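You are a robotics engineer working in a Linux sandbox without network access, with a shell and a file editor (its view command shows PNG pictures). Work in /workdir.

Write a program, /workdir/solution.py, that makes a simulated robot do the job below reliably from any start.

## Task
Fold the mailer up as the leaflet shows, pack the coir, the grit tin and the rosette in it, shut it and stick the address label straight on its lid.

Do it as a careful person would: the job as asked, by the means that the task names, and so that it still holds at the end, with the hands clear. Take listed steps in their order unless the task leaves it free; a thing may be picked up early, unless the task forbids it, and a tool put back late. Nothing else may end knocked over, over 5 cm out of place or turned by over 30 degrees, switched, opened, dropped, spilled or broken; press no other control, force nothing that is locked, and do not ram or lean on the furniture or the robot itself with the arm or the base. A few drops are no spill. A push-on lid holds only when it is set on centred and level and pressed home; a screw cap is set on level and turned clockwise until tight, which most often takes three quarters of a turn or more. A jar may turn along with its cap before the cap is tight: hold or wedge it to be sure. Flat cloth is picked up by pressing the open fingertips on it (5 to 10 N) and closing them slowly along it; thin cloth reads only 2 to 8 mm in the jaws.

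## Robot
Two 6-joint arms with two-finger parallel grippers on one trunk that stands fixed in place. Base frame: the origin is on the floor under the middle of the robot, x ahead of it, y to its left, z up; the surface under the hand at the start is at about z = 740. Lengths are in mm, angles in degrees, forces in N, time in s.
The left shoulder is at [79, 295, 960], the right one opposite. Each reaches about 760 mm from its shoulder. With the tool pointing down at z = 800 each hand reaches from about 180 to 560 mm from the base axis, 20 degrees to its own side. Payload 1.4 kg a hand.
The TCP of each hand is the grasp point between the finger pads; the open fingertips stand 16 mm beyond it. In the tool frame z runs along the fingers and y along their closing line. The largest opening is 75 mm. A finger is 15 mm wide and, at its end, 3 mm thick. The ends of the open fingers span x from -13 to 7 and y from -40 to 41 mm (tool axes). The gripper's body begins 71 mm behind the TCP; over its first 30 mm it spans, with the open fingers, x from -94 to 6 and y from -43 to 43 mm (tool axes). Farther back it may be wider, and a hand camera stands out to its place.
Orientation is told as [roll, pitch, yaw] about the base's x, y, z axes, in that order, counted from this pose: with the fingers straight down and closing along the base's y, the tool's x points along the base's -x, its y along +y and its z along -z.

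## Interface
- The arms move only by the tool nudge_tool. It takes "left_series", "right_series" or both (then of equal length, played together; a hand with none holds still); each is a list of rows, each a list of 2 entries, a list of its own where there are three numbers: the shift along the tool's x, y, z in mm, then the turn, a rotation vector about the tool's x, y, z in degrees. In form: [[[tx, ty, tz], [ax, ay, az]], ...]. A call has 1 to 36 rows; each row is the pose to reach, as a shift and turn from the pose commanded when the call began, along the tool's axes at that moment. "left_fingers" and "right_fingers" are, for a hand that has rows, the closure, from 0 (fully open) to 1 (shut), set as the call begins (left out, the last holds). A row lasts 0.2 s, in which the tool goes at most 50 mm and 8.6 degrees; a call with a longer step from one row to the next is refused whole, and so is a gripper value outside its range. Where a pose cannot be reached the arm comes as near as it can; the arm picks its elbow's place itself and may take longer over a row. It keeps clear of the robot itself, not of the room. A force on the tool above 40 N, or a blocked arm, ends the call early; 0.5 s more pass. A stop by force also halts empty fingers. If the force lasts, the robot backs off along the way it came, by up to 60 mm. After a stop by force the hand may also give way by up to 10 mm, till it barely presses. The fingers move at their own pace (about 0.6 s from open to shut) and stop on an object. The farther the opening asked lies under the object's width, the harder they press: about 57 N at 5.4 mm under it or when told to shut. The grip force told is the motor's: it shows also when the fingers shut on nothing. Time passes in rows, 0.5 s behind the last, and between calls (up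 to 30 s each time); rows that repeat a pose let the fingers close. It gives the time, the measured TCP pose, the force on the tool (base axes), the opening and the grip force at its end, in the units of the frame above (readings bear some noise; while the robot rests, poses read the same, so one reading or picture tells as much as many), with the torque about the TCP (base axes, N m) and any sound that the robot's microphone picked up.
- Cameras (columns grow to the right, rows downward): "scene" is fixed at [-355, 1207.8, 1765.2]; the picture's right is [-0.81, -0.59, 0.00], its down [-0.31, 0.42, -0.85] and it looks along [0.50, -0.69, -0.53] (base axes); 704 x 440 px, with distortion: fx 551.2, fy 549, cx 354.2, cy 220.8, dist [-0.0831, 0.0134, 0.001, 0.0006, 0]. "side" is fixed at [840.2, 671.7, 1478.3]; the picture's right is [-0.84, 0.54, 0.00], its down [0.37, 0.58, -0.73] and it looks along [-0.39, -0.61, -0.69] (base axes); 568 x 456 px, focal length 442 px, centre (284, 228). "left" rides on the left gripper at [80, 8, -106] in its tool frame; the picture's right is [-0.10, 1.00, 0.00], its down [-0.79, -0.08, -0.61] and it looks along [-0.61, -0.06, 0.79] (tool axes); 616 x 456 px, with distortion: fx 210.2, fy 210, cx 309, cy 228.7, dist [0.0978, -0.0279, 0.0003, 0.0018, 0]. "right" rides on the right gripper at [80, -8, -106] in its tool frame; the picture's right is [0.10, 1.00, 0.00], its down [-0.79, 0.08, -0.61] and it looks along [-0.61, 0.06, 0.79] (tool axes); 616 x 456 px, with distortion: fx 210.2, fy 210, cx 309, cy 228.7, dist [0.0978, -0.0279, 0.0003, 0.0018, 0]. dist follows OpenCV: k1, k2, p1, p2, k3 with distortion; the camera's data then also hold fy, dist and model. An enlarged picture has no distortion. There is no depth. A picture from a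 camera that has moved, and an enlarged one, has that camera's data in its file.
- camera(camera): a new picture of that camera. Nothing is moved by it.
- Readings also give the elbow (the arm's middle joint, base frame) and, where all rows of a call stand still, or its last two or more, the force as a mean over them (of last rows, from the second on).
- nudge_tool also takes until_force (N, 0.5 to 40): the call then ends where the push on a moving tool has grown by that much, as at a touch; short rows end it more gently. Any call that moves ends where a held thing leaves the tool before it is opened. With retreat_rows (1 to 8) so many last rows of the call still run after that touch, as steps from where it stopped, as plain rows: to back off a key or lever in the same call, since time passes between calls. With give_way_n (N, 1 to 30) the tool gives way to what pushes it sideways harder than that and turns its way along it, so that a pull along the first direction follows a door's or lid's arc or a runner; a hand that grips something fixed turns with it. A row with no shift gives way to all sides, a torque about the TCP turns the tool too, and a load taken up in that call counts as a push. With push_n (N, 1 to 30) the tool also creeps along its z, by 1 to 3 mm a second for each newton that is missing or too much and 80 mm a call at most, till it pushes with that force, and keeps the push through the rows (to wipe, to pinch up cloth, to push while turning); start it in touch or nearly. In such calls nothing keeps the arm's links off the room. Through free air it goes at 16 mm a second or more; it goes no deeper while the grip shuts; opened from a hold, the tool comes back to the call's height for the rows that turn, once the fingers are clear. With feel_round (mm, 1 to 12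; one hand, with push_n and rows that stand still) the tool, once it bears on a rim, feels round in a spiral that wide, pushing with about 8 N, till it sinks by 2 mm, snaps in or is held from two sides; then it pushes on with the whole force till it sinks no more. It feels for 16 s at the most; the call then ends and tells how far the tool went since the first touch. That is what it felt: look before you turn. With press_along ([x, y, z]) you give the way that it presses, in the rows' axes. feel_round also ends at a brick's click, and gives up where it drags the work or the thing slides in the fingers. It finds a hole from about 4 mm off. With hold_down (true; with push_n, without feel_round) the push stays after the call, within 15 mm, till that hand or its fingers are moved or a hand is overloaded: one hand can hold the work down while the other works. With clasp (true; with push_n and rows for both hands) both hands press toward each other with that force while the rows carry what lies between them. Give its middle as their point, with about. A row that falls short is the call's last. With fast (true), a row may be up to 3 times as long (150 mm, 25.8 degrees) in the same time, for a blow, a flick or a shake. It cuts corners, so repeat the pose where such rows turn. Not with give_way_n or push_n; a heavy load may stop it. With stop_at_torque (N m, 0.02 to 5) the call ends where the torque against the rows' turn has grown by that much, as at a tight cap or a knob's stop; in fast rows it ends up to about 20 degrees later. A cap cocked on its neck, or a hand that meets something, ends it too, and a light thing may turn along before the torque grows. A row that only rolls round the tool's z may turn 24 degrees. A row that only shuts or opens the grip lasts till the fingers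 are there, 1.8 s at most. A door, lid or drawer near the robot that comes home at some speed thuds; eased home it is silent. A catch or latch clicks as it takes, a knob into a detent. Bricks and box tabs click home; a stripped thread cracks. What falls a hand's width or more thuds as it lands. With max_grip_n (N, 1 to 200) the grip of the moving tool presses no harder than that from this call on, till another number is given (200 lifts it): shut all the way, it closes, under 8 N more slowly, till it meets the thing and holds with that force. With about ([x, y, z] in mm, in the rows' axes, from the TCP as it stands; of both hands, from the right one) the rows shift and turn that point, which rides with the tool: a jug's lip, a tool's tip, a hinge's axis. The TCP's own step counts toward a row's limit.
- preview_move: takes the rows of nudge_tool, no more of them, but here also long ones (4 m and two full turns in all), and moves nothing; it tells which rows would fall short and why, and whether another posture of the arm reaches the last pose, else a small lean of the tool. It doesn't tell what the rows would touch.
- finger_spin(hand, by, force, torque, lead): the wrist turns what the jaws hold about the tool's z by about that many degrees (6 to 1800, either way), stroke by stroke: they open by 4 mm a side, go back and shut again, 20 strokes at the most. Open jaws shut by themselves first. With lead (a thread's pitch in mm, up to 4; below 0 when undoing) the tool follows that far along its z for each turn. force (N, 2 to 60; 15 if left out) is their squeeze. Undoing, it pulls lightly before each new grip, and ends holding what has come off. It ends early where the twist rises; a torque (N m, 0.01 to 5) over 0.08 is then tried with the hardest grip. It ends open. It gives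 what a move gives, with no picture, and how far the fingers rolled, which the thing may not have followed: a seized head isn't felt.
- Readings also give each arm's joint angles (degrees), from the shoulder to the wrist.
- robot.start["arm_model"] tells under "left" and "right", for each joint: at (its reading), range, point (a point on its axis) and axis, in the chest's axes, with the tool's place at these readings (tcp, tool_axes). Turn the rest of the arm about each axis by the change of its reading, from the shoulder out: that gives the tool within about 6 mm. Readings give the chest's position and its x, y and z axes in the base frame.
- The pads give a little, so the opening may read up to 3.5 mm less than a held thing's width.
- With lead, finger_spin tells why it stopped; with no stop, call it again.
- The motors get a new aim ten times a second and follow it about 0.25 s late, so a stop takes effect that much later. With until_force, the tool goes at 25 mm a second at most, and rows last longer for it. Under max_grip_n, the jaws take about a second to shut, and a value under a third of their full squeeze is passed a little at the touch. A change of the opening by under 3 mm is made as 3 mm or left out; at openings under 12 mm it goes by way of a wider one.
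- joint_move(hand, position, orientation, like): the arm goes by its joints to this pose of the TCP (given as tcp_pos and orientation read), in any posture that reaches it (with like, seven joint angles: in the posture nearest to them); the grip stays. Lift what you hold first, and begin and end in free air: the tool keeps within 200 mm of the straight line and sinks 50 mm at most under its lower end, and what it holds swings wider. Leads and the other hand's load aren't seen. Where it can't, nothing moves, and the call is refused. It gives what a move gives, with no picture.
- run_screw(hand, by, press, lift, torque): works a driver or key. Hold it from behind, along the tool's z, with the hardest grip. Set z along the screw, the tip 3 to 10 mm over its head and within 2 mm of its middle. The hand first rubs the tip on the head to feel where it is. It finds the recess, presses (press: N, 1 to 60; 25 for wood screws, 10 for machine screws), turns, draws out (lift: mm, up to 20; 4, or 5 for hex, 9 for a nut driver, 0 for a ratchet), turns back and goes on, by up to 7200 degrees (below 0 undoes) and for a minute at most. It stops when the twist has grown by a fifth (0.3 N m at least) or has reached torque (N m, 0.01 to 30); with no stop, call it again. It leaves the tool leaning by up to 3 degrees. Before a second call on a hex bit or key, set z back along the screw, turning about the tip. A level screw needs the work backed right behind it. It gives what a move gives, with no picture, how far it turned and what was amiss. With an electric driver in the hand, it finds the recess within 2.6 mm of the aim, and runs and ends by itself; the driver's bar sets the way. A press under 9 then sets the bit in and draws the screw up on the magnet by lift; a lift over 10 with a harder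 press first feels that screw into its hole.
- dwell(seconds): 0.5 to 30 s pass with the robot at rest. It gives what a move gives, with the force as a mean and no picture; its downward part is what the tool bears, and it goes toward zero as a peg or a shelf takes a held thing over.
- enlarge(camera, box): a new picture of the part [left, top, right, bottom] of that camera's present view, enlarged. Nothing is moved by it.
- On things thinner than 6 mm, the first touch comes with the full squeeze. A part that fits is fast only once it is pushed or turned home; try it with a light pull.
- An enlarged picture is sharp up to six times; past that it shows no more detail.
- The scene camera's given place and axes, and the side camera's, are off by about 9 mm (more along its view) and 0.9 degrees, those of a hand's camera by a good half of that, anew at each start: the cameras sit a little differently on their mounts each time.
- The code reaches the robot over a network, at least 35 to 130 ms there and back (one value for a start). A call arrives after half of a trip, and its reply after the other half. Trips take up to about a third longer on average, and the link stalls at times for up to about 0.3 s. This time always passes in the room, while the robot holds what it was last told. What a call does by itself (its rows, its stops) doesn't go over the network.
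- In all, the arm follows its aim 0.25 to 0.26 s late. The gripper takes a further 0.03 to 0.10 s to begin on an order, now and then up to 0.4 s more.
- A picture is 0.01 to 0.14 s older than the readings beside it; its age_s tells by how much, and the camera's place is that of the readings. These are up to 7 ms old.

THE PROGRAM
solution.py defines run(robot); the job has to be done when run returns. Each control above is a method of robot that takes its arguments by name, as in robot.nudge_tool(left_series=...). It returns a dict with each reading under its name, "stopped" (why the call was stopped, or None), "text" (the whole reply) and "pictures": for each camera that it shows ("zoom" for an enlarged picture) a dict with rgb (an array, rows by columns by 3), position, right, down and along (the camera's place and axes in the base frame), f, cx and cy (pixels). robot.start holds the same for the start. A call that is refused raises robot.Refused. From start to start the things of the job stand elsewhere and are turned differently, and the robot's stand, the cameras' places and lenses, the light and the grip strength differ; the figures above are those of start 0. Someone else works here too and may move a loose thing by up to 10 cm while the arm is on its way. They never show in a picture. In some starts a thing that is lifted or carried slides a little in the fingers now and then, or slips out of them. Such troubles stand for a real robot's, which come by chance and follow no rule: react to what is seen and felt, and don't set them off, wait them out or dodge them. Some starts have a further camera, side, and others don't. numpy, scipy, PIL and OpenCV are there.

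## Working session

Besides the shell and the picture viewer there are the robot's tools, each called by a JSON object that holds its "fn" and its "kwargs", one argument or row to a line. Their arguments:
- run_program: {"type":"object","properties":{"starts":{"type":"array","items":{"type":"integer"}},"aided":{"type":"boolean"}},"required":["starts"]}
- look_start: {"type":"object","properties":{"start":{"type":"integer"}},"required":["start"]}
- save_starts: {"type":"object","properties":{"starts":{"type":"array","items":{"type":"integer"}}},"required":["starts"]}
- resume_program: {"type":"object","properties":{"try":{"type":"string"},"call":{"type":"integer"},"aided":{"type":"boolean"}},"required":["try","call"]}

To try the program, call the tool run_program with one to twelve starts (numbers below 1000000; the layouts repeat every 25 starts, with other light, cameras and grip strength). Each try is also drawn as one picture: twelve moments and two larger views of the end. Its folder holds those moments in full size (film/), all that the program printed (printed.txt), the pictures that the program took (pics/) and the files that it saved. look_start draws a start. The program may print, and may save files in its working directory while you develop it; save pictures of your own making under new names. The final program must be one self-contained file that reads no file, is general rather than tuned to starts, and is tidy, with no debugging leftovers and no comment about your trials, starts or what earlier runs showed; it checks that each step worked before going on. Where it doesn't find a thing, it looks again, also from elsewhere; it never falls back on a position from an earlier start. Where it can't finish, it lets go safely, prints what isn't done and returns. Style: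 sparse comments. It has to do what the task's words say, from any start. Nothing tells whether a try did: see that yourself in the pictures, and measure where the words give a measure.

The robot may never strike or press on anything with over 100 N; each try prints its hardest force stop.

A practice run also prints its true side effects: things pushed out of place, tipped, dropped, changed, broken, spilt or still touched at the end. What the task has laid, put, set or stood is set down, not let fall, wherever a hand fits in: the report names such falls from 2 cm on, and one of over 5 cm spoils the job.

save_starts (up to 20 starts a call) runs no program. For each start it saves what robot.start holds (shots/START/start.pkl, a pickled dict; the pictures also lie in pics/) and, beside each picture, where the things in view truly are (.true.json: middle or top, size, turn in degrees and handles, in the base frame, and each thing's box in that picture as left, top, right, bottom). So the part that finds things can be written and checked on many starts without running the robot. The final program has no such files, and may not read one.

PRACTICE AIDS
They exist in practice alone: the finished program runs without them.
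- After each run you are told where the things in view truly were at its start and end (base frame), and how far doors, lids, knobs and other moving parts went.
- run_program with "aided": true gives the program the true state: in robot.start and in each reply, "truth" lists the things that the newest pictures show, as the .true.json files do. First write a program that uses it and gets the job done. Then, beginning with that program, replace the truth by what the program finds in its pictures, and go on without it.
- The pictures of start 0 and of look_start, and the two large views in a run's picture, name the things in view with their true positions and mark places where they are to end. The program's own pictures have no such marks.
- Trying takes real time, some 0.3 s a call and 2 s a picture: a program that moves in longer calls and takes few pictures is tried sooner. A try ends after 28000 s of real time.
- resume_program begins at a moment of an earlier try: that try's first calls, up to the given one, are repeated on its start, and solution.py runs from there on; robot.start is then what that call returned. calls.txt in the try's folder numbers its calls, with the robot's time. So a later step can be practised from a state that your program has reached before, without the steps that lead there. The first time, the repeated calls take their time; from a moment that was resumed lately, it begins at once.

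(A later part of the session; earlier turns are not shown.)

```bash
cd /workdir; wc -l kin.py see.py bot.py eye.py job.py job_old.py dev.py dry.py; cat kin.py; cat bot.py
```

```text
   55 kin.py
  201 see.py
  167 bot.py
   66 eye.py
  191 job.py
  182 job_old.py
  112 dev.py
   34 dry.py
 1008 total
import numpy as np, cv2
from scipy.spatial.transform import Rotation
from scipy.optimize import least_squares
from scipy.ndimage import gaussian_filter1d
L,R='left','right'
SG={L:1,R:-1}
OTHER={L:R,R:L}
TABLE=740.
def vec(*v): return np.array(v,float)
def norm(v,axis=None): return np.linalg.norm(v,axis=axis)
def unit(v): return np.asarray(v,float)/norm(v)
def sd(a): return np.sin(np.radians(a))
def cd(a): return np.cos(np.radians(a))
def rv(v): return cv2.Rodrigues(np.radians(vec(*v)))[0]
def logR(Q): return np.degrees(Rotation.from_matrix(Q).as_rotvec())
UP=vec(0,0,1)
DOWN=np.diag([-1.,1,-1])
TIP=vec(1,0,16)
EDGE=vec(7,0,16)
LIMITS=vec((-148,173),(-88,118),(2,175),(-88,88),(2,178),(-118,118))
STIFFNESS=vec(280,400,400,25,15,10)
def fk(h,q):
    "Points and axes of the six joints, then the TCP, and the tool's axes."
    y=300*SG[h]
    P=vec((60,y,919),(80,y,960),(80,y,1224),(325,y,1284),(325,y,1210),(325,y,1174.7),(281,y,1043.7))
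    A=vec((0,0,-SG[h]),(0,1,0),(0,1,0),(0,1,0),(SG[h],0,0),(0,0,SG[h])); T=DOWN
    for i,angle in enumerate(q-vec(0,0,90,90,90,0)):
        Q=rv(A[i]*angle); P[i+1:]=P[i]+(P[i+1:]-P[i])@Q.T; A[i+1:]=A[i+1:]@Q.T; T=Q@T
    return P,A,T
def ik(h,p,T):
    "Joint angles for a pose, and the margin that is left to the limits."
    W=p+T@(-44,0,-166.3)-(60,300*SG[h],960); az=np.degrees(np.arctan2(W[1],W[0])); Q=rv((0,0,-az)); W=Q@W; T=Q@T
    pitch=np.degrees(np.arctan2(-T[0,2],-T[2,2])); side=np.degrees(np.arcsin(np.clip(T[1,2],-1,1)))
    x,z=W[0]-20+74*sd(pitch),W[2]+74*cd(pitch); upper,fore,far=264,np.hypot(245,60),np.hypot(x,z)
    bend=np.degrees(np.arccos(np.clip((far**2-upper**2-fore**2)/(2*upper*fore),-1,1)))
    q2=np.degrees(np.arctan2(x,z)-np.arctan2(fore*sd(bend),upper+fore*cd(bend))); q3=bend+13.76
    Q=(rv((0,pitch,0))@rv((side,0,0))).T@T@DOWN
    q=vec(-SG[h]*az,q2,q3,180+pitch-q2-q3,90+SG[h]*side,SG[h]*np.degrees(np.arctan2(Q[1,0],Q[0,0])))
    return q,min((q-LIMITS[:,0]).min(),(LIMITS[:,1]-q).min(),(upper+fore-far)/2)
def axes(z,x):
    z=unit(z); x=unit(x-z*(x@z))
    return np.stack([x,np.cross(z,x),z],1)
# An arm's errors: joint offsets, shift and turn of its foot, shift and turn of its camera.
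SPREAD=np.repeat([1.,2.5,4,.6,7,.5],3)
def true_pose(h,q,err):
    P,A,T=fk(h,q); sag=np.zeros(6)
    sag[3:5]=.0045*np.cross(A[3:5],P[6]+T@(-35,0,-95)-P[3:5])@-UP
    P,A,T=fk(h,q+err[:6]+sag); Q=rv(err[9:12])
    return P[1]+err[6:9]+Q@(P[6]-P[1]),Q@T
def read_pose(h,pose,err):
    "What the readings show when the tool truly is at this pose."
    p,T=pose
    for _ in range(2):
        q=ik(h,p,T)[0]; P,A,T0=fk(h,q); p1,T1=true_pose(h,q,err); p,T=pose[0]+P[6]-p1,T0@T1.T@pose[1]
    return p,T
from see import *
JOINTS=[0,1,3,4,5,6]
def lean(ahead=0,out=0):
    "Direction from fingertip to wrist for a lean away from the robot and outward."
    return unit([np.tan(np.radians(ahead)),np.tan(np.radians(out)),1])
def slant(rise,around): return vec(cd(rise)*sd(around),cd(rise)*cd(around),sd(rise))
def heading(c):
    "The camera's side of the hand: 0 is outward, -90 is toward the robot."
    return vec(sd(c),cd(c),0)
class Frame:
    "A place on the table. Each hand sees it mirrored: a runs away from the robot and b outward."
    def __init__(s,x,y,yaw):
        s.o=vec(x,y,TABLE); s.yaw=yaw; s.R=rv((0,0,yaw))
    def axes(s,h): return s.R*(1,SG[h],1)
    def __call__(s,h,tip,up=UP,cam=-90,at=TIP,pad=None):
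        A=s.axes(h); T=axes(-A@up,A@(heading(cam) if np.isscalar(cam) else vec(*cam))); p=s.o+A@vec(*tip)-T@at
        if pad is not None: p=p-T[:,1]*np.sign(T[:,1]@A@vec(*pad))*norm(pad)
        return p,T
    def local(s,h,X): return s.axes(h).T@(X-s.o)
    def moved(s,a=0,b=0,turn=0): return Frame(*(s.o+s.R@(a,b,0))[:2],s.yaw+turn)
def reading(r,h):
    T=Rotation.from_euler('xyz',r[h+'_orientation'],degrees=True).as_matrix()@DOWN
    return vec(*r[h+'_tcp_pos']),T,vec(*r[h+'_joint angles'])[JOINTS]
class Shot:
    "A hand's picture, with the camera's place in the tool's axes."
    def __init__(s,h,picture,r):
        s.h=h; s.cam=Cam(picture); p,T,s.q=reading(r,h); s.mount=T.T@(s.cam.o-p),T.T@s.cam.R
    def place(s,err):
        p,T=true_pose(s.h,s.q,err)
        return p+T@(s.mount[0]+err[12:15]),T@rv(err[15:])@s.mount[1]
    def view(s,err):
        s.cam.o,s.cam.R=s.place(err[s.h])
        return s.cam
def calibrate(sights,tips,blank):
    "Both arms' errors and the blank's place, from where each picture shows the blank and the fingertips."
    def unpack(z): return {L:z[:18]*SPREAD,R:z[18:36]*SPREAD},Mailer(blank.o+(*z[36:38]*30,0),rv(UP*z[38]*5)@blank.R)
    def misfit(z):
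        err,box=unpack(z); out=[]
        for shot,o,Q in sights:
            o1,Q1=shot.place(err[shot.h]); d=np.r_[(box.o+box.R@(o+160*Q[:,2])-o1-160*Q1[:,2])/.9,np.degrees(cv2.Rodrigues(box.R@Q@Q1.T)[0][:,0])/.22]
            out+=list(d/np.sqrt(1+norm(d)/4))
        for shot,rays,points in tips:
            e=err[shot.h]; d=(points-shot.mount[0]-e[12:15])@rv(e[15:])@shot.mount[1]; d=(d[:,:2]/d[:,2:]-rays).ravel()*300
            out+=list(d/np.sqrt(1+norm(d)/4))
        return np.r_[out,z]
    best=least_squares(misfit,np.zeros(39),method='lm',ftol=1e-4)
    return *unpack(best.x),norm(best.fun[:6*len(sights)].reshape(-1,6),1)
def sight(shot,box):
    return shot,box.R.T@(shot.cam.o-box.o),box.R.T@shot.cam.R
def tip_sight(shot,width):
    points=vec((6.2,-2-width/2,16),(6.2,2+width/2,16)) if width>10 else vec((5.9,0,16))
    cam=shot.cam; found=fingertips(cam,cam.px((points-shot.mount[0])@shot.mount[1]@cam.R.T+cam.o))
    return [] if found is None else [(shot,(cam.ray(found)@cam.R)[:,:2],points)]
class Failed(Exception):
    "A step did not work."
def need(fine,trouble):
    if not fine: raise Failed(trouble)
def lifted(pose,z): return pose[0]+UP*z,pose[1]
def drawn(pose,back): return pose[0]-pose[1][:,2]*back,pose[1]
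def turned(pose,pivot,turn): return pivot+rv(turn)@(pose[0]-pivot),rv(turn)@pose[1]
def carried(pose,M,T): return T.o+T.R@M.R.T@(pose[0]-M.o),T.R@M.R.T@pose[1]
def margin(h,*poses): return min(ik(h,*pose)[1] for pose in poses)
class Bot:
    "The two arms, commanded and read in true poses."
    def __init__(s,robot):
        s.robot=robot; s.last=robot.start; s.err={h:np.zeros(18) for h in SG}; s.cmd={}; s.pressed={}; s.stop=None; s.misfit=[]
        s.sync(L,R)
    def call(s,name,**kw):
        r=getattr(s.robot,name)(**kw)
        if 'left_tcp_pos' in r: s.last=r
        return r
    def pose(s,h):
        p,T,q=reading(s.last,h); P,_,T0=fk(h,q); p1,T1=true_pose(h,q,s.err[h])
        return p+p1-P[6],T1@T0.T@T
    def tip(s,h,at=TIP):
        p,T=s.pose(h)
        return p+T@at
    def force(s,h): return vec(*s.last.get(h+'_mean force',s.last[h+'_wrist_force']))
    def width(s,h): return s.last[h+'_grip_width']
    def sync(s,*hands):
        for h in hands: s.cmd[h]=s.pose(h)
    def recalibrate(s,sights,tips,blank):
        s.err,blank,s.misfit=calibrate(sights,tips,blank); s.sync(L,R)
        return blank
    def level(s,h): s.cmd[h]=np.r_[s.cmd[h][0][:2],s.pose(h)[0][2]],s.cmd[h][1]
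    def send(s,rows,jaws=None,along=None,**options):
        "Plays poses; tells whether all of them were played."
        for i in range(0,len(next(iter(rows.values()))),36):
            args=dict(options)
            for h in rows:
                p0,T0=read_pose(h,s.cmd[h],s.err[h]); poses=[read_pose(h,row,s.err[h]) for row in rows[h][i:i+36]]
                args[h+'_series']=[[(T0.T@(p-p0)).round(3).tolist(),logR(T0.T@T).round(3).tolist()] for p,T in poses]
                if jaws and h in jaws: args[h+'_fingers']=1-jaws[h]/75
                if along is not None: args['press_along']=(s.cmd[h][1].T@unit(along)).round(4).tolist()
                s.cmd[h]=rows[h][i:i+36][-1]
            r=s.call('nudge_tool',**args); s.stop=r['stopped'] or ('out of reach' if 'out of reach' in r['text'] else None)
            if s.stop:
                s.sync(*rows)
                return False
        return True
    def insist(s,ways,jaws=None,**options):
        "A move that goes on when card gives way between the fingers."
        for _ in range(3):
            if s.go(ways,jaws,**options) or 'left the tool' not in s.stop: break
    def go(s,ways,jaws=None,step=25,turn=6,rest=0,**options):
        "Moves the hands together through their lists of poses."
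        ways={h:[s.cmd[h]]+(w if isinstance(w,list) else [w]) for h,w in ways.items()}; rows={h:[] for h in ways}
        for k in range(1,max(map(len,ways.values()))):
            legs={h:(w[min(k-1,len(w)-1)],w[min(k,len(w)-1)]) for h,w in ways.items()}
            n=1+int(max(max(norm(b[0]-a[0])/step,norm(logR(a[1].T@b[1]))/turn) for a,b in legs.values()))
            for h,(a,b) in legs.items():
                d=logR(a[1].T@b[1]); rows[h]+=[(a[0]+(b[0]-a[0])*i/n,a[1]@rv(d*i/n)) for i in range(1,n+1)]
        return s.send({h:w+w[-1:]*rest for h,w in rows.items()},jaws,**options)
    def travel(s,goals,jaws=None,step=35,**options):
        "Straight moves in free air on which the wrists turn as their joints do."
        ways={}
        for h,(p,T) in goals.items():
            p0,T0=s.cmd[h]; q0,q1=ik(h,p0,T0)[0],ik(h,p,T)[0]
            ways[h]=[(p0+(p-p0)*k,fk(h,q0+(q1-q0)*k)[2]) for k in (1/3,2/3)]+[(p,T)]
        if not s.go(ways,jaws,step,8,1,**options): need(all(norm(s.cmd[h][0]-p)<15 for h,(p,T) in goals.items()),'a hand did not get through: '+s.stop)
    def reaches(s,h,pose):
        p0,T0=read_pose(h,s.cmd[h],s.err[h]); q0,q1=ik(h,p0,T0)[0],ik(h,*read_pose(h,pose,s.err[h]))[0]
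        rows=[fk(h,q0+(q1-q0)*k) for k in (.25,.5,.75,1)]
        text=s.call('preview_move',**{h+'_series':[[(T0.T@(P[6]-p0)).tolist(),logR(T0.T@T).tolist()] for P,_,T in rows]})['text']
        return 'row 4' not in text
    def shift(s,ways,jaws=None,**options):
        return s.send({h:[(s.cmd[h][0]+d,s.cmd[h][1]) for d in ds] for h,ds in ways.items()},jaws,**options)
    def jaws(s,h,width,rows=2,**options): return s.shift({h:[0*UP]*rows},{h:width},**options)
    def settle(s,*hands,tries=2,tol=1.2):
        "Takes out what a hand in free air stands off its command."
        goal=dict(s.cmd)
        for _ in range(tries):
            off={h:goal[h][0]-s.pose(h)[0] for h in hands}
            if max(map(norm,off.values()))<tol: break
            if not s.shift({h:[d*min(.8,12/(norm(d)+1e-9))]*2 for h,d in off.items()}): return
        s.cmd.update(goal)
    def turn(s,h,axis,angle,at,step=3,**options):
        p,T=s.cmd[h]; n=int(abs(angle)/step)+1
        return s.send({h:[turned((p,T),p+T@at,axis*angle*min(1,i/n)) for i in range(1,n+2)]},**options)
    def feel(s,h,force=8):
        "Lowers the hand till it stands on something."
        for rows in (5,3,3,3,3,3):
            z=s.tip(h)[2]; s.shift({h:[0*UP]*rows},push_n=force,along=-UP)
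            if z-s.tip(h)[2]<1 or s.force(h)[2]>force+1: break
        s.level(h)
    def hold(s,h,force=22):
        s.feel(h); s.pressed[h]=0*UP; more=force-8
        for _ in range(3):
            d=give(h,s.pose(h),-UP*more,TIP); n=int(norm(d)/8)+1; s.pressed[h]=s.pressed[h]+d
            s.shift({h:[d*min(1,i/n) for i in range(1,n+2)]}); more=force+2-s.force(h)[2]
            if more<5: break
    def unhold(s,h,away=50*UP):
        d=-s.pressed.pop(h,0*UP); s.shift({h:[d/2,d,d]+[d+away*i/3 for i in (1,2,3,3)]}); s.sync(h)
    @property
    def place(s): return Frame(*s.box.o[:2],np.degrees(np.arctan2(-s.box.R[0,1],s.box.R[1,1])))
    def expect(s,place=None,**angles):
        "Tells the model of the mailer what has been done to it."
        if place: s.box=Mailer(place.o,place.R,s.box.A)
        s.box.A.update({n.replace('_',' '):a for n,a in angles.items()})
    def shot(s,h):
        r=s.call('camera',camera=h)
        return Shot(h,r['pictures'][h],s.last)
def give(h,pose,force,at):
    "How far the command has to lead for a fingertip to push with this force."
    P,A,T=fk(h,ik(h,*pose)[0]); J=np.cross(A,(P[6]+T@at-P[:6])/1000).T
    return 1000*J@(J.T@force/STIFFNESS)
def lead(h,pose,force,at=EDGE): return pose[0]+give(h,pose,force,at),pose[1]
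```

```bash
cd /workdir; cat job.py; cat eye.py
```

```text
from eye import *
def spot(B,x,rooms,turn=12):
    "The place near x where the rooms (a from, to, b from, to, floor) are freest of the things around."
    def cost(M):
        P=(B.things-M.o)@M.R; free=25
        for a0,a1,b0,b1,floor in rooms:
            d=abs(P[P[:,2]>floor,:2]-((a0+a1)/2,(b0+b1)/2))-((a1-a0)/2,(b1-b0)/2)
            free=min(free,(norm(np.maximum(d,0),1)+np.minimum(d.max(1),0)).min(initial=free))
        return -free-3*min(free-8,0)+.1*abs(M.o[1])+abs(M.yaw)+.5*abs(M.o[0]-x)
    return min((Frame(x+dx,y,yaw) for dx in (-15,0,15) for y in range(-120,131,10) for yaw in range(-turn,turn+1,4)),key=cost)
def room(h,a0,a1,b,floor): return a0,a1,*sorted((0,SG[h]*b)),floor
def flap(h): return room(h,-66,66,249,0)
def drag(B,T,a,b,z=0,pitch=0):
    "Two fingertips press on the card and slide it to T."
    A=rv((0,-pitch,0))@DOWN; P=lambda F,h,up: (F.o+F.axes(h)@(a,b,z+up)-A@TIP,A)
    for _ in range(3):
        B.travel({h:P(B.place,h,90) for h in SG},{L:0,R:0}); M=look(B,L)
        if norm(P(M,L,90)[0]-B.cmd[L][0])<25: break
    B.go({h:P(M,h,14) for h in SG},rest=1)
    for h in SG: B.feel(h)
    goal={h:B.pose(h)[0]+P(T,h,0)[0]-P(M,h,0)[0] for h in SG}
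    for _ in range(3):
        d={h:(goal[h]-B.pose(h)[0])*(1,1,0) for h in SG}; far=max(map(norm,d.values())); n=int(far/12)+1
        if far<5: break
        B.shift({h:[d[h]*min(1,i/n) for i in range(1,n+2)] for h in SG},push_n=6,along=-UP)
    B.sync(L,R); B.shift({h:[UP*z for z in (4,15,40,70)] for h in SG}); B.expect(T)
    B.travel({h:lookout(T,h) for h in SG}); look(B,L,15)
def off(M,T): return norm(M.o-T.o)+3*abs(M.yaw-T.yaw)
def pry(B,h):
    "One fingertip pins the lid, the other bears on the wing's edge, and the hand rolls the wing up."
    P=lambda M,z: M(h,(206,162,z),lean(-15.6,5.7),pad=(0,37.5,0))
    M=approach(B,h,lambda M:P(M,80),75); B.go({h:P(M,12)},rest=1); B.feel(h)
    inward=-M.axes(h)[:,1]; axis=np.cross(UP,inward); half=vec(0,37.5*np.sign(B.cmd[h][1][:,1]@inward),0); p=B.pose(h)[0]
    B.shift({h:[inward*min(24,5*i) for i in range(1,8)]},push_n=3,along=-UP)
    B.shift({h:[-inward*(18-(B.pose(h)[0]-p)@inward)]*2},push_n=3,along=-UP)
    press=dict(push_n=21,along=-UP); B.shift({h:[0*UP]*5},**press)
    for _ in range(12):
        if vec(*B.last[h+'_moment'])@axis<-.0075*B.force(h)[2]: break
        B.turn(h,axis,1.2,TIP-half,**press)
    B.jaws(h,0,6,max_grip_n=9,**press)
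    if B.width(h)>62: B.turn(h,axis,36,TIP+half,**press)
    B.jaws(h,75,max_grip_n=200); B.sync(h); B.shift({h:[(UP-inward*.4)*z for z in (4,8,12,25,40,60)]}); B.sync(h)
    B.expect(**{h+'_wing':8}); approach(B,h,lambda M:lifted(wing_pose(M,h,0,0,35,out=45),75),46,**{h+'_wing':8})
def wing_pose(M,h,wall,lid,wing,skew=0,r=69,out=0,z=0):
    "The hand on its wing. wall and lid are counted from the table, and skew turns the hand in the wing's plane."
    run=vec(cd(lid),0,sd(lid)); across=vec(0,cd(wing),0)+vec(-sd(lid),0,cd(lid))*sd(wing)
    return M(h,vec(64+69*cd(wall),93+out,1.5+69*sd(wall)+z)+r*run+56*across,across*cd(skew)+run*sd(skew),-run,vec(-3,0,-2))
def pinch_wing(B,h):
    M=B.place; P=lambda out,z=0: wing_pose(M,h,0,0,35,out=out,z=z)
    B.go({h:[P(32,30),P(32,8)]},{h:46},rest=1); B.settle(h); B.feel(h,4); inward=-M.axes(h)[:,1]
    B.shift({h:[3*UP]*2+[3*UP+inward*min(32,8*i) for i in range(1,6)]}); B.jaws(h,0,4); B.cmd[h]=P(0)[0]+B.cmd[h][0]-B.pose(h)[0],B.cmd[h][1]
    return B.width(h)>1
def take_wing(B):
    "Gets the far wing between one hand's fingers."
    for _ in range(5):
        T=spot(B,322,[flap(L),flap(R),room(B.first,140,270,275,50)])
        if off(B.place,T)>22: drag(B,T,10,135)
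        elif B.box.A[B.first+' wing']<7: pry(B,B.first)
        if B.box.A[B.first+' wing']<7: continue
        if pinch_wing(B,B.first): return
        B.jaws(B.first,46); B.go({B.first:lifted(drawn(B.cmd[B.first],40),60)}); review(B,B.first,**{B.first+'_wing':8})
    raise Failed('the blank could not be lifted')
def raise_back(B):
    "Swings the back wall up by the wing while the other hand pins the base."
    h=B.first; o=OTHER[h]; M=B.place
    G=lambda angle,wing,skew=0,**k: wing_pose(M,h,angle,angle,wing,skew,**k)
    H=lambda z: M(o,(-35,35,z),lean(-20,10),0)
    B.travel({o:H(90)},{o:0}); B.go({o:H(14)},rest=1); B.hold(o,22)
    B.go({h:[G(*v) for v in [(12,33),(25,30),(45,26,3),(70,20,10),(90,15,22),(70,16,20),(46,18,16)]]},step=12,rest=1); B.unhold(o,30*UP)
    M=spot(B,405,[flap(L),flap(R)]); B.go({h:G(46,18,16),o:H(40)},step=15); B.go({o:H(14)},rest=1); B.hold(o,22)
    B.go({h:[G(70,16,22),G(90,10,30),G(104,0,32),G(106,0,32,z=-10)]},step=12,rest=1); B.unhold(o,M.axes(o)@(-12,10,25))
    B.go({o:[M(o,(-55,120,60),lean(-20,10),0),M(o,(-45,210,130),lean(-14,8),0)]})
    B.go({h:[G(125,-5,32,z=-10),G(144,-10,32,z=-10)],o:M(o,(40,220,130),lean(-3,5),0)},step=16,rest=1)
    B.expect(M,back=140,lid=0,**{h+'_wing':-10})
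    need(B.width(h)>1,'the wing slipped out')
def crease_back(B):
    "Presses the back wall nearly flat, so that it springs back to upright."
    h=B.first; o=OTHER[h]; M=look(B,o,12,free=False,back=10,lid=10,**{h+'_wing':8})
    G=lambda wall,lid,wing=-10,force=0,z=0: lead(h,wing_pose(M,h,wall,lid,wing,32,66,z=z),force*M.R@(sd(lid),0,-cd(lid)))
    P=lambda a,b,z,ahead=7: M(o,(a,b,z),lean(ahead,5),0)
    B.go({o:[P(22,50,110,0),P(22,50,56)]},rest=1)
    for wall,force in ((142,3),(156,7),(167,6),(173,6),(178,5)):
        B.go({h:G(min(wall,160),138,z=-4),o:lead(o,P(64+57*cd(wall),50,2+60*sd(wall)),M.R@(-force,0,-2*force),TIP)},step=5,rest=1)
    B.go({h:[G(158,120,-3,3),G(158,102,4,4)]},step=8,rest=1)
    B.go({h:[G(155,130,-6),G(140,132,-8,0,-5)],o:[B.cmd[o],P(20,50,60)]},step=12); B.go({o:[P(40,70,110,0),P(90,230,130,0)]})
    B.go({h:[G(120,100,2,0,-4),G(90,78,12)]},step=12,rest=1); B.expect(M,back=90,lid=-10,**{h+'_wing':12})
    review(B,o,75,shift=12,tilt=4,back=8,lid=8,**{h+'_wing':8})
def wall_pose(M,h,crease,angle,r=35,skew=22,gap=0):
    "The hand on the front wall, which stands at an angle to the table."
    up=vec(-cd(angle),0,sd(angle))
    return M(h,crease+r*up+(-gap*sd(angle),55,-gap*cd(angle)),up*cd(skew)+(0,sd(skew),0),0)
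def raise_front(B):
    "The box is tipped back by the wing, so that the other hand can take the front wall and stand it up."
    h=B.first; o=OTHER[h]; M=B.place
    pivot=M.o+64*M.R[:,0]; turn=M.R[:,1]*(25-np.degrees(np.arcsin(-B.box.R[2,0])))
    B.go({h:[turned(B.cmd[h],pivot,turn*k) for k in (.5,1)]},step=12,rest=1); B.box=Mailer(*turned((B.box.o,B.box.R),pivot,turn),B.box.A)
    M=look(B,o,tilt=4,back=3,lid=4,**{h+'_wing':4}); crease=M.local(o,B.box.o+B.box.R@(-64,0,1.5))*(1,0,1)
    B.travel({o:wall_pose(M,o,crease,60,100,gap=10)},{o:75}); B.go({o:wall_pose(M,o,crease,60,gap=10)},step=12,rest=1); B.settle(o)
    for width in (50,25,0): B.insist({o:wall_pose(M,o,crease,60,gap=width/7.5)},{o:width},rest=2)
    need(B.width(o)>1,'the front wall was missed')
    B.jaws(h,36); B.go({h:drawn(B.cmd[h],50)},step=15)
    M=M.moved((crease[0]+64)/-2); B.go({o:wall_pose(M,o,vec(-64,0,4),88)},step=10,turn=4,rest=1)
    B.expect(M,front=88,**{h+'_wing':8}); review(B,h,0,shift=12,front=4,back=5,lid=6,**{h+'_wing':8})
def tow(B,h,T):
    "Slides the box, held by a wall, to T."
    B.go({h:carried(B.cmd[h],B.place,T)},step=15,turn=4,rest=2); B.expect(T)
def ear_pose(M,h,end,angle,r,wall,z,gap,cam,ahead,out,force):
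    "end is -1 for a front ear and 1 for a back ear."
    n=vec(-end*cd(angle),-sd(angle),0); p=vec(end*(64+z*cd(wall)/sd(wall)-r*sd(angle)),100+r*cd(angle),z)-n*gap
    return lead(h,M(h,p,lean(ahead,out),cam,vec(4,0,16)),M.axes(h)@n*force)
def fold_ear(B,h,end):
    "Bends an ear far enough in to stay in."
    wall='back' if end>0 else 'front'; ear=h+' '+wall+' ear'; start=min(0,B.box.A[ear]); M=B.place
    def P(angle,r=45,gap=4,force=2,z=36):
        grips=([240,240,228,212,202,200,200],[5,-10,-20,-27,-28,-31,-35],[34,34,32,30,22,20,20]) if end>0 else ([208]*7,[-6,-6,-5,-4,-2,-1,0],[8,8,10,13,15,18,21])
        return ear_pose(M,h,end,angle,r,B.box.A[wall],z,gap,*(np.interp(angle,[-55,0,30,60,90,120,150],v) for v in grips),force)
    behind=[P(0,110,0,0,120),P(start,92,26,0,50),P(start,90,26,0),P(start,40,24,0)] if end>0 else [P(0,52,24,0,110),P(0,50,24,0)]
    B.travel({h:behind[0]},{h:0}); B.go({h:behind[1:]},rest=1)
    B.go({h:[P(a,np.interp(a,[0,90,170],[34,36,44] if end>0 else [42,42,44])) for a in (start,0,30,60,90,120,140,160)]+[P(176,44,4,5)]},step=8,rest=2)
    B.go({h:[P(140,44,4,0),P(110,44,4,0),P(100,40,4,0,60),P(100,40,4,0,105)]},step=15,rest=1)
    B.expect(**{ear:85}); look(B,h,12,front=2,back=3,lid=3,**{h+'_front_ear':12 if end<0 else 2,h+'_back_ear':12})
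def fold_ears(B,h):
    for end,ear in ((1,' back ear'),(-1,' front ear')):
        for _ in range(3):
            if B.box.A[h+ear]<62: fold_ear(B,h,end)
        need(B.box.A[h+ear]>=62,'the '+h+ear+' does not stay in')
    B.travel({h:B.place(h,(-40,140,150),lean(-15,15),-130)})
def side_pose(M,h,b,z,out=0,w=0,force=(0,0),finger=-1,ahead=-29,a=-12):
    "finger is -1 for the inner finger and 1 for the outer one."
    up=unit(vec(np.tan(np.radians(ahead)),sd(out),cd(out)))
    return lead(h,M(h,(a,b,z),up,pad=vec(0,finger*cd(out),-finger*sd(out))*(w/2+1e-3)),M.axes(h)@vec(0,*force),TIP)
def hold_ears(B,h):
    "Pinches both ears where they meet, which keeps the front and back walls up."
    S=lambda M,b,z,a=2: side_pose(M,h,b,z,ahead=-34,a=a)
    M=approach(B,h,lambda M:S(M,130,110,-12),46,**{h+'_front_ear':5,h+'_back_ear':5})
    B.go({h:[S(M,106,90,-8),S(M,106,40),S(M,106,13)]},rest=1); B.settle(h)
    B.go({h:S(M,100,13)},{h:20},rest=1); B.settle(h); B.jaws(h,0)
    need(B.width(h)>1,'the ears were missed'); B.expect(**{h+'_front_ear':90,h+'_back_ear':90})
def let_go(B,h,width=36):
    B.jaws(h,width); B.sync(h); B.go({h:[drawn(B.cmd[h],15),lifted(drawn(B.cmd[h],15),95)]})
def raise_side(B,h,tilt=15):
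    "The other hand tips the box, so that a finger gets under the side flap and stands it up."
    o=OTHER[h]; flat=B.cmd[o]; M=approach(B,h,lambda M:side_pose(M,h,235,165,30),0); S=lambda *a,**k: side_pose(M,h,*a,**k)
    def tipped(angle): return turned(flat,flat[0]+flat[1]@TIP,M.R@(SG[h]*angle,0,0))
    def P(angle,outer,out,r=60,gap=3,force=3):
        a=angle+outer; hinge=vec(-100+203*cd(angle),203*sd(angle))
        return S(*hinge+r*vec(cd(a),sd(a))+gap*vec(sd(a),-cd(a)),out,force=force*vec(-sd(a),cd(a)))
    B.go({h:S(255,175,35),o:tipped(tilt)},turn=3,rest=1)
    B.go({h:[S(270,130,50),S(262,80,58)]},rest=1); B.go({h:P(tilt,0,62,60,10,0)},step=12,rest=1)
    for v in [(tilt,20,56),(tilt*.6,40,52),(0,62,48),(0,88,45)]:
        B.go({h:P(*v),o:tipped(v[0])},step=8,turn=3,rest=1)
def roll(B,h):
    "Rolls the inner wall over the ears and squeezes it down."
    M=B.place; S=lambda *a,**k: side_pose(M,h,*a,**k)
    B.go({h:S(110,105,42,0,(-3,0))},step=8,rest=1); B.go({h:S(104,110,42,75,(-3,0))},{h:75},step=8,rest=1)
    B.go({h:[S(72,102,45,75,(-3,-2)),S(54,72,45,75,(0,-4))]},step=8,rest=1)
    for w,out,z in [(60,34,22),(52,18,15),(46,0,9),(32,0,9),(20,0,10),(0,0,10)]:
        B.insist({h:S(106,z,out,max(w,10),(0,0),1)},{h:w},rest=2)
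    B.jaws(h,36); B.go({h:[S(100,60),S(100,100)]}); B.expect(**{h+'_outer':90,h+'_top':85,h+'_inner':95})
def seat(B,h):
    "Strokes the double wall down till its tabs are in their slots."
    M=look(B,h,5); S=lambda z,**k: side_pose(M,h,100,z,**k); stroke=dict(ahead=-25,a=-5)
    B.go({h:S(48,**stroke)},{h:26},rest=1); B.settle(h); B.jaws(h,0,6,max_grip_n=12)
    B.go({h:S(33,**stroke)},step=3,rest=1); B.jaws(h,26,max_grip_n=200); B.sync(h)
    B.go({h:S(92)}); B.go({h:S(84,a=5)},{h:0},rest=2); B.settle(h); B.hold(h,22); B.unhold(h,25*UP)
    B.expect(**{h+'_outer':90,h+'_top':91,h+'_inner':88})
def hold_side(B,h):
    M=look(B,h,5); S=lambda z: side_pose(M,h,100,z,ahead=-30,a=0)
    B.go({h:S(95)},{h:36},rest=1); B.go({h:S(30)},rest=1); B.settle(h); B.jaws(h,0)
    need(B.width(h)>5,'the side wall was missed')
def side_rooms(h): return [room(h,-150,110,275,50),room(h,-110,70,330,76)]
def first_ears(B):
    h=B.first; o=OTHER[h]
    tow(B,o,spot(B,385,[flap(L),flap(R),side_rooms(h)[0]],8)); B.hold(o,18); review(B,h,**{h+'_back_ear':10})
    fold_ears(B,h); hold_ears(B,h); B.unhold(o,0*UP); let_go(B,o,30)
def second_ears(B):
    h=B.first; o=OTHER[h]; review(B,o,0,front=3)
    tow(B,h,spot(B,385,[flap(L),flap(R),*side_rooms(o)],8)); look(B,o,**{o+'_back_ear':10}); fold_ears(B,o)
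def lock_side(B,h):
    raise_side(B,h); roll(B,h); seat(B,h)
def first_side(B):
    o=OTHER[B.first]; lock_side(B,o); hold_side(B,o); let_go(B,B.first,40)
    B.expect(**{B.first+'_front_ear':84,B.first+'_back_ear':80})
def second_side(B):
    h=B.first; o=OTHER[h]; review(B,h,0,**{h+'_front_ear':8,h+'_back_ear':8})
    tow(B,o,spot(B,385,[flap(h),room(o,-120,70,170,0),*side_rooms(h)],8)); lock_side(B,h)
    tow(B,o,Frame(375,40,0)); let_go(B,o,40); B.travel({h:lookout(B.place,h)}); review(B,o)
def prepare(B):
    B.box=survey(B); B.set_gauge(B.box)  #D
    B.things=B.true_things(); B.first=R if spot(B,322,[flap(L),flap(R)]).o[1]>-5 else L
STAGES=[prepare,take_wing,raise_back,crease_back,raise_front,first_ears,second_ears,first_side,second_side]
from bot import *
VIEWS=[((-20,120,130),(-10,10),-90),((30,130,110),(-5,20),0),((-40,130,110),(-35,10),-45),((20,120,120),(-25,15),-160),((70,130,130),(-4,5),-60),((-50,130,120),(-5,38),-90)]
def parked(h): return vec(300,SG[h]*300,930),DOWN
def park(B,*hands,jaws=None):
    B.go({h:lifted(B.cmd[h],max(0,890-B.cmd[h][0][2])) for h in hands},step=35)
    B.travel({h:parked(h) for h in hands},jaws)
def seen(found): return found[2]>40 and found[1]>.27*found[2]
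def fit_blank(cam,blank):
    "The blank as a badly known camera sees it."
    spread=about(blank,cam.o,8,3); best=fit(cam,blank,spread)
    for u,v in [(1,0),(-1,0),(0,1),(0,-1),(1,1),(-1,-1),(1,-1),(-1,1)]:
        if best[1]>max(30,.36*best[2]): break
        best=max(best,fit(cam,moved(blank,spread[:,3:]@(cam.R@(u,v,0))*1.2),spread),key=lambda f:f[1])
    return best
def find_blank(B):
    cams=[B.shot(h).view(B.err) for h in SG]+[Cam(B.call('camera',camera='scene')['pictures']['scene'])]
    found=[(fit(cam,guess,about(guess,cam.o,8,2)),guess) for cam in cams for guess in blank_guesses(cam)]
    best,guess=max(found,key=lambda f:f[0][1])
    print('blank',guess.o,best[1:])  #D
    return guess if seen(best) else None
def survey(B):
    "Finds the flat blank and learns from pictures of it how far the arms' readings are off."
    park(B,L,R,jaws={L:75,R:75}); tips=[t for h in SG for t in tip_sight(B.shot(h),B.width(h))]
    for attempt in range(4):
        blank=find_blank(B)
        if blank is None:
            B.travel({h:(vec(260+40*attempt,SG[h]*(150+30*attempt),980),DOWN) for h in SG}); continue
        W=Frame(np.clip(blank.o[0],350,400),np.clip(blank.o[1],-30,50),0); sights=[]
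        for i in range(len(VIEWS)):
            views={L:VIEWS[i],R:VIEWS[i-2]}
            B.travel({h:W(h,tip,lean(*up),cam) for h,(tip,up,cam) in views.items()},{L:0,R:0})
            for h in SG:
                shot=B.shot(h); tips+=tip_sight(shot,0); found=fit_blank(shot.view(B.err),blank)
                print(h,i,'%.0f/%d'%found[1:],end=' ')  #D
                if seen(found): sights.append(sight(shot,found[0]))
            if sights: blank=B.recalibrate(sights,tips,blank)
        good={h:sum(s.h==h and e<4 for (s,_,_),e in zip(sights,B.misfit)) for h in SG}
        print(good,B.misfit)  #D
        if min(good.values())>3 and sum(good.values())>=len(sights)-1: return blank
        B.err={h:np.zeros(18) for h in SG}; B.sync(L,R); park(B,L,R)
    raise Failed('the blank was not found')
def lookout(M,h): return M(h,(-55,215,170),lean(-8,20))
def search(cam,box,tilt,loose):
    "Tries places all around the one where the mailer was."
    guesses=[moved(box,np.r_[x,y,0,0,0,turn,np.zeros(len(NAMES)-1)]) for x in range(-110,111,22) for y in range(-110,111,22) for turn in (-20,-10,0,10,20) if x*x+y*y<125**2]
    rough=[fit(cam,guess,about(guess,guess.o,10,4)[:,[0,1,5]],(7,3.5)) for guess in guesses]
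    return max((follow(cam,f[0],5,tilt,**loose) for f in sorted(rough,key=lambda f:.2*f[2]-f[1])[:4]),key=lambda f:f[1])
def look(B,h,shift=8,tilt=0,free=True,**loose):
    "Brings the model of the mailer up to date from a hand's picture; a free hand may look from elsewhere."
    for attempt in range(3):
        cam=B.shot(h).view(B.err); box,share,_=follow(cam,B.box,shift,tilt,**loose)
        B.judge(h,cam,shift,tilt,loose,box,share)  #D
        if share<.27: box,share,_=search(cam,B.box,tilt,loose)
        if share>=.27:
            B.box=box
            return B.place
        if not free: break
        B.go({h:lifted(B.cmd[h],max(0,900-B.cmd[h][0][2]))}); B.travel({h:lifted(lookout(B.place.moved(-25*attempt),h),25*attempt)})
    raise Failed('the mailer is not to be seen as it should be')
def approach(B,h,pose,jaws=None,**spread):
    "Goes to a pose by the mailer and looks from there, till the mailer is seen to stay put."
    for _ in range(4):
        goal=pose(B.place); B.travel({h:goal},None if jaws is None else {h:jaws}); M=look(B,h,**spread)
        if norm(pose(M)[0]-B.cmd[h][0])<25: return M
    raise Failed('the mailer does not stay put')
def review(B,h,jaws=None,**spread): return approach(B,h,lambda M:lookout(M,h),jaws,**spread)
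```

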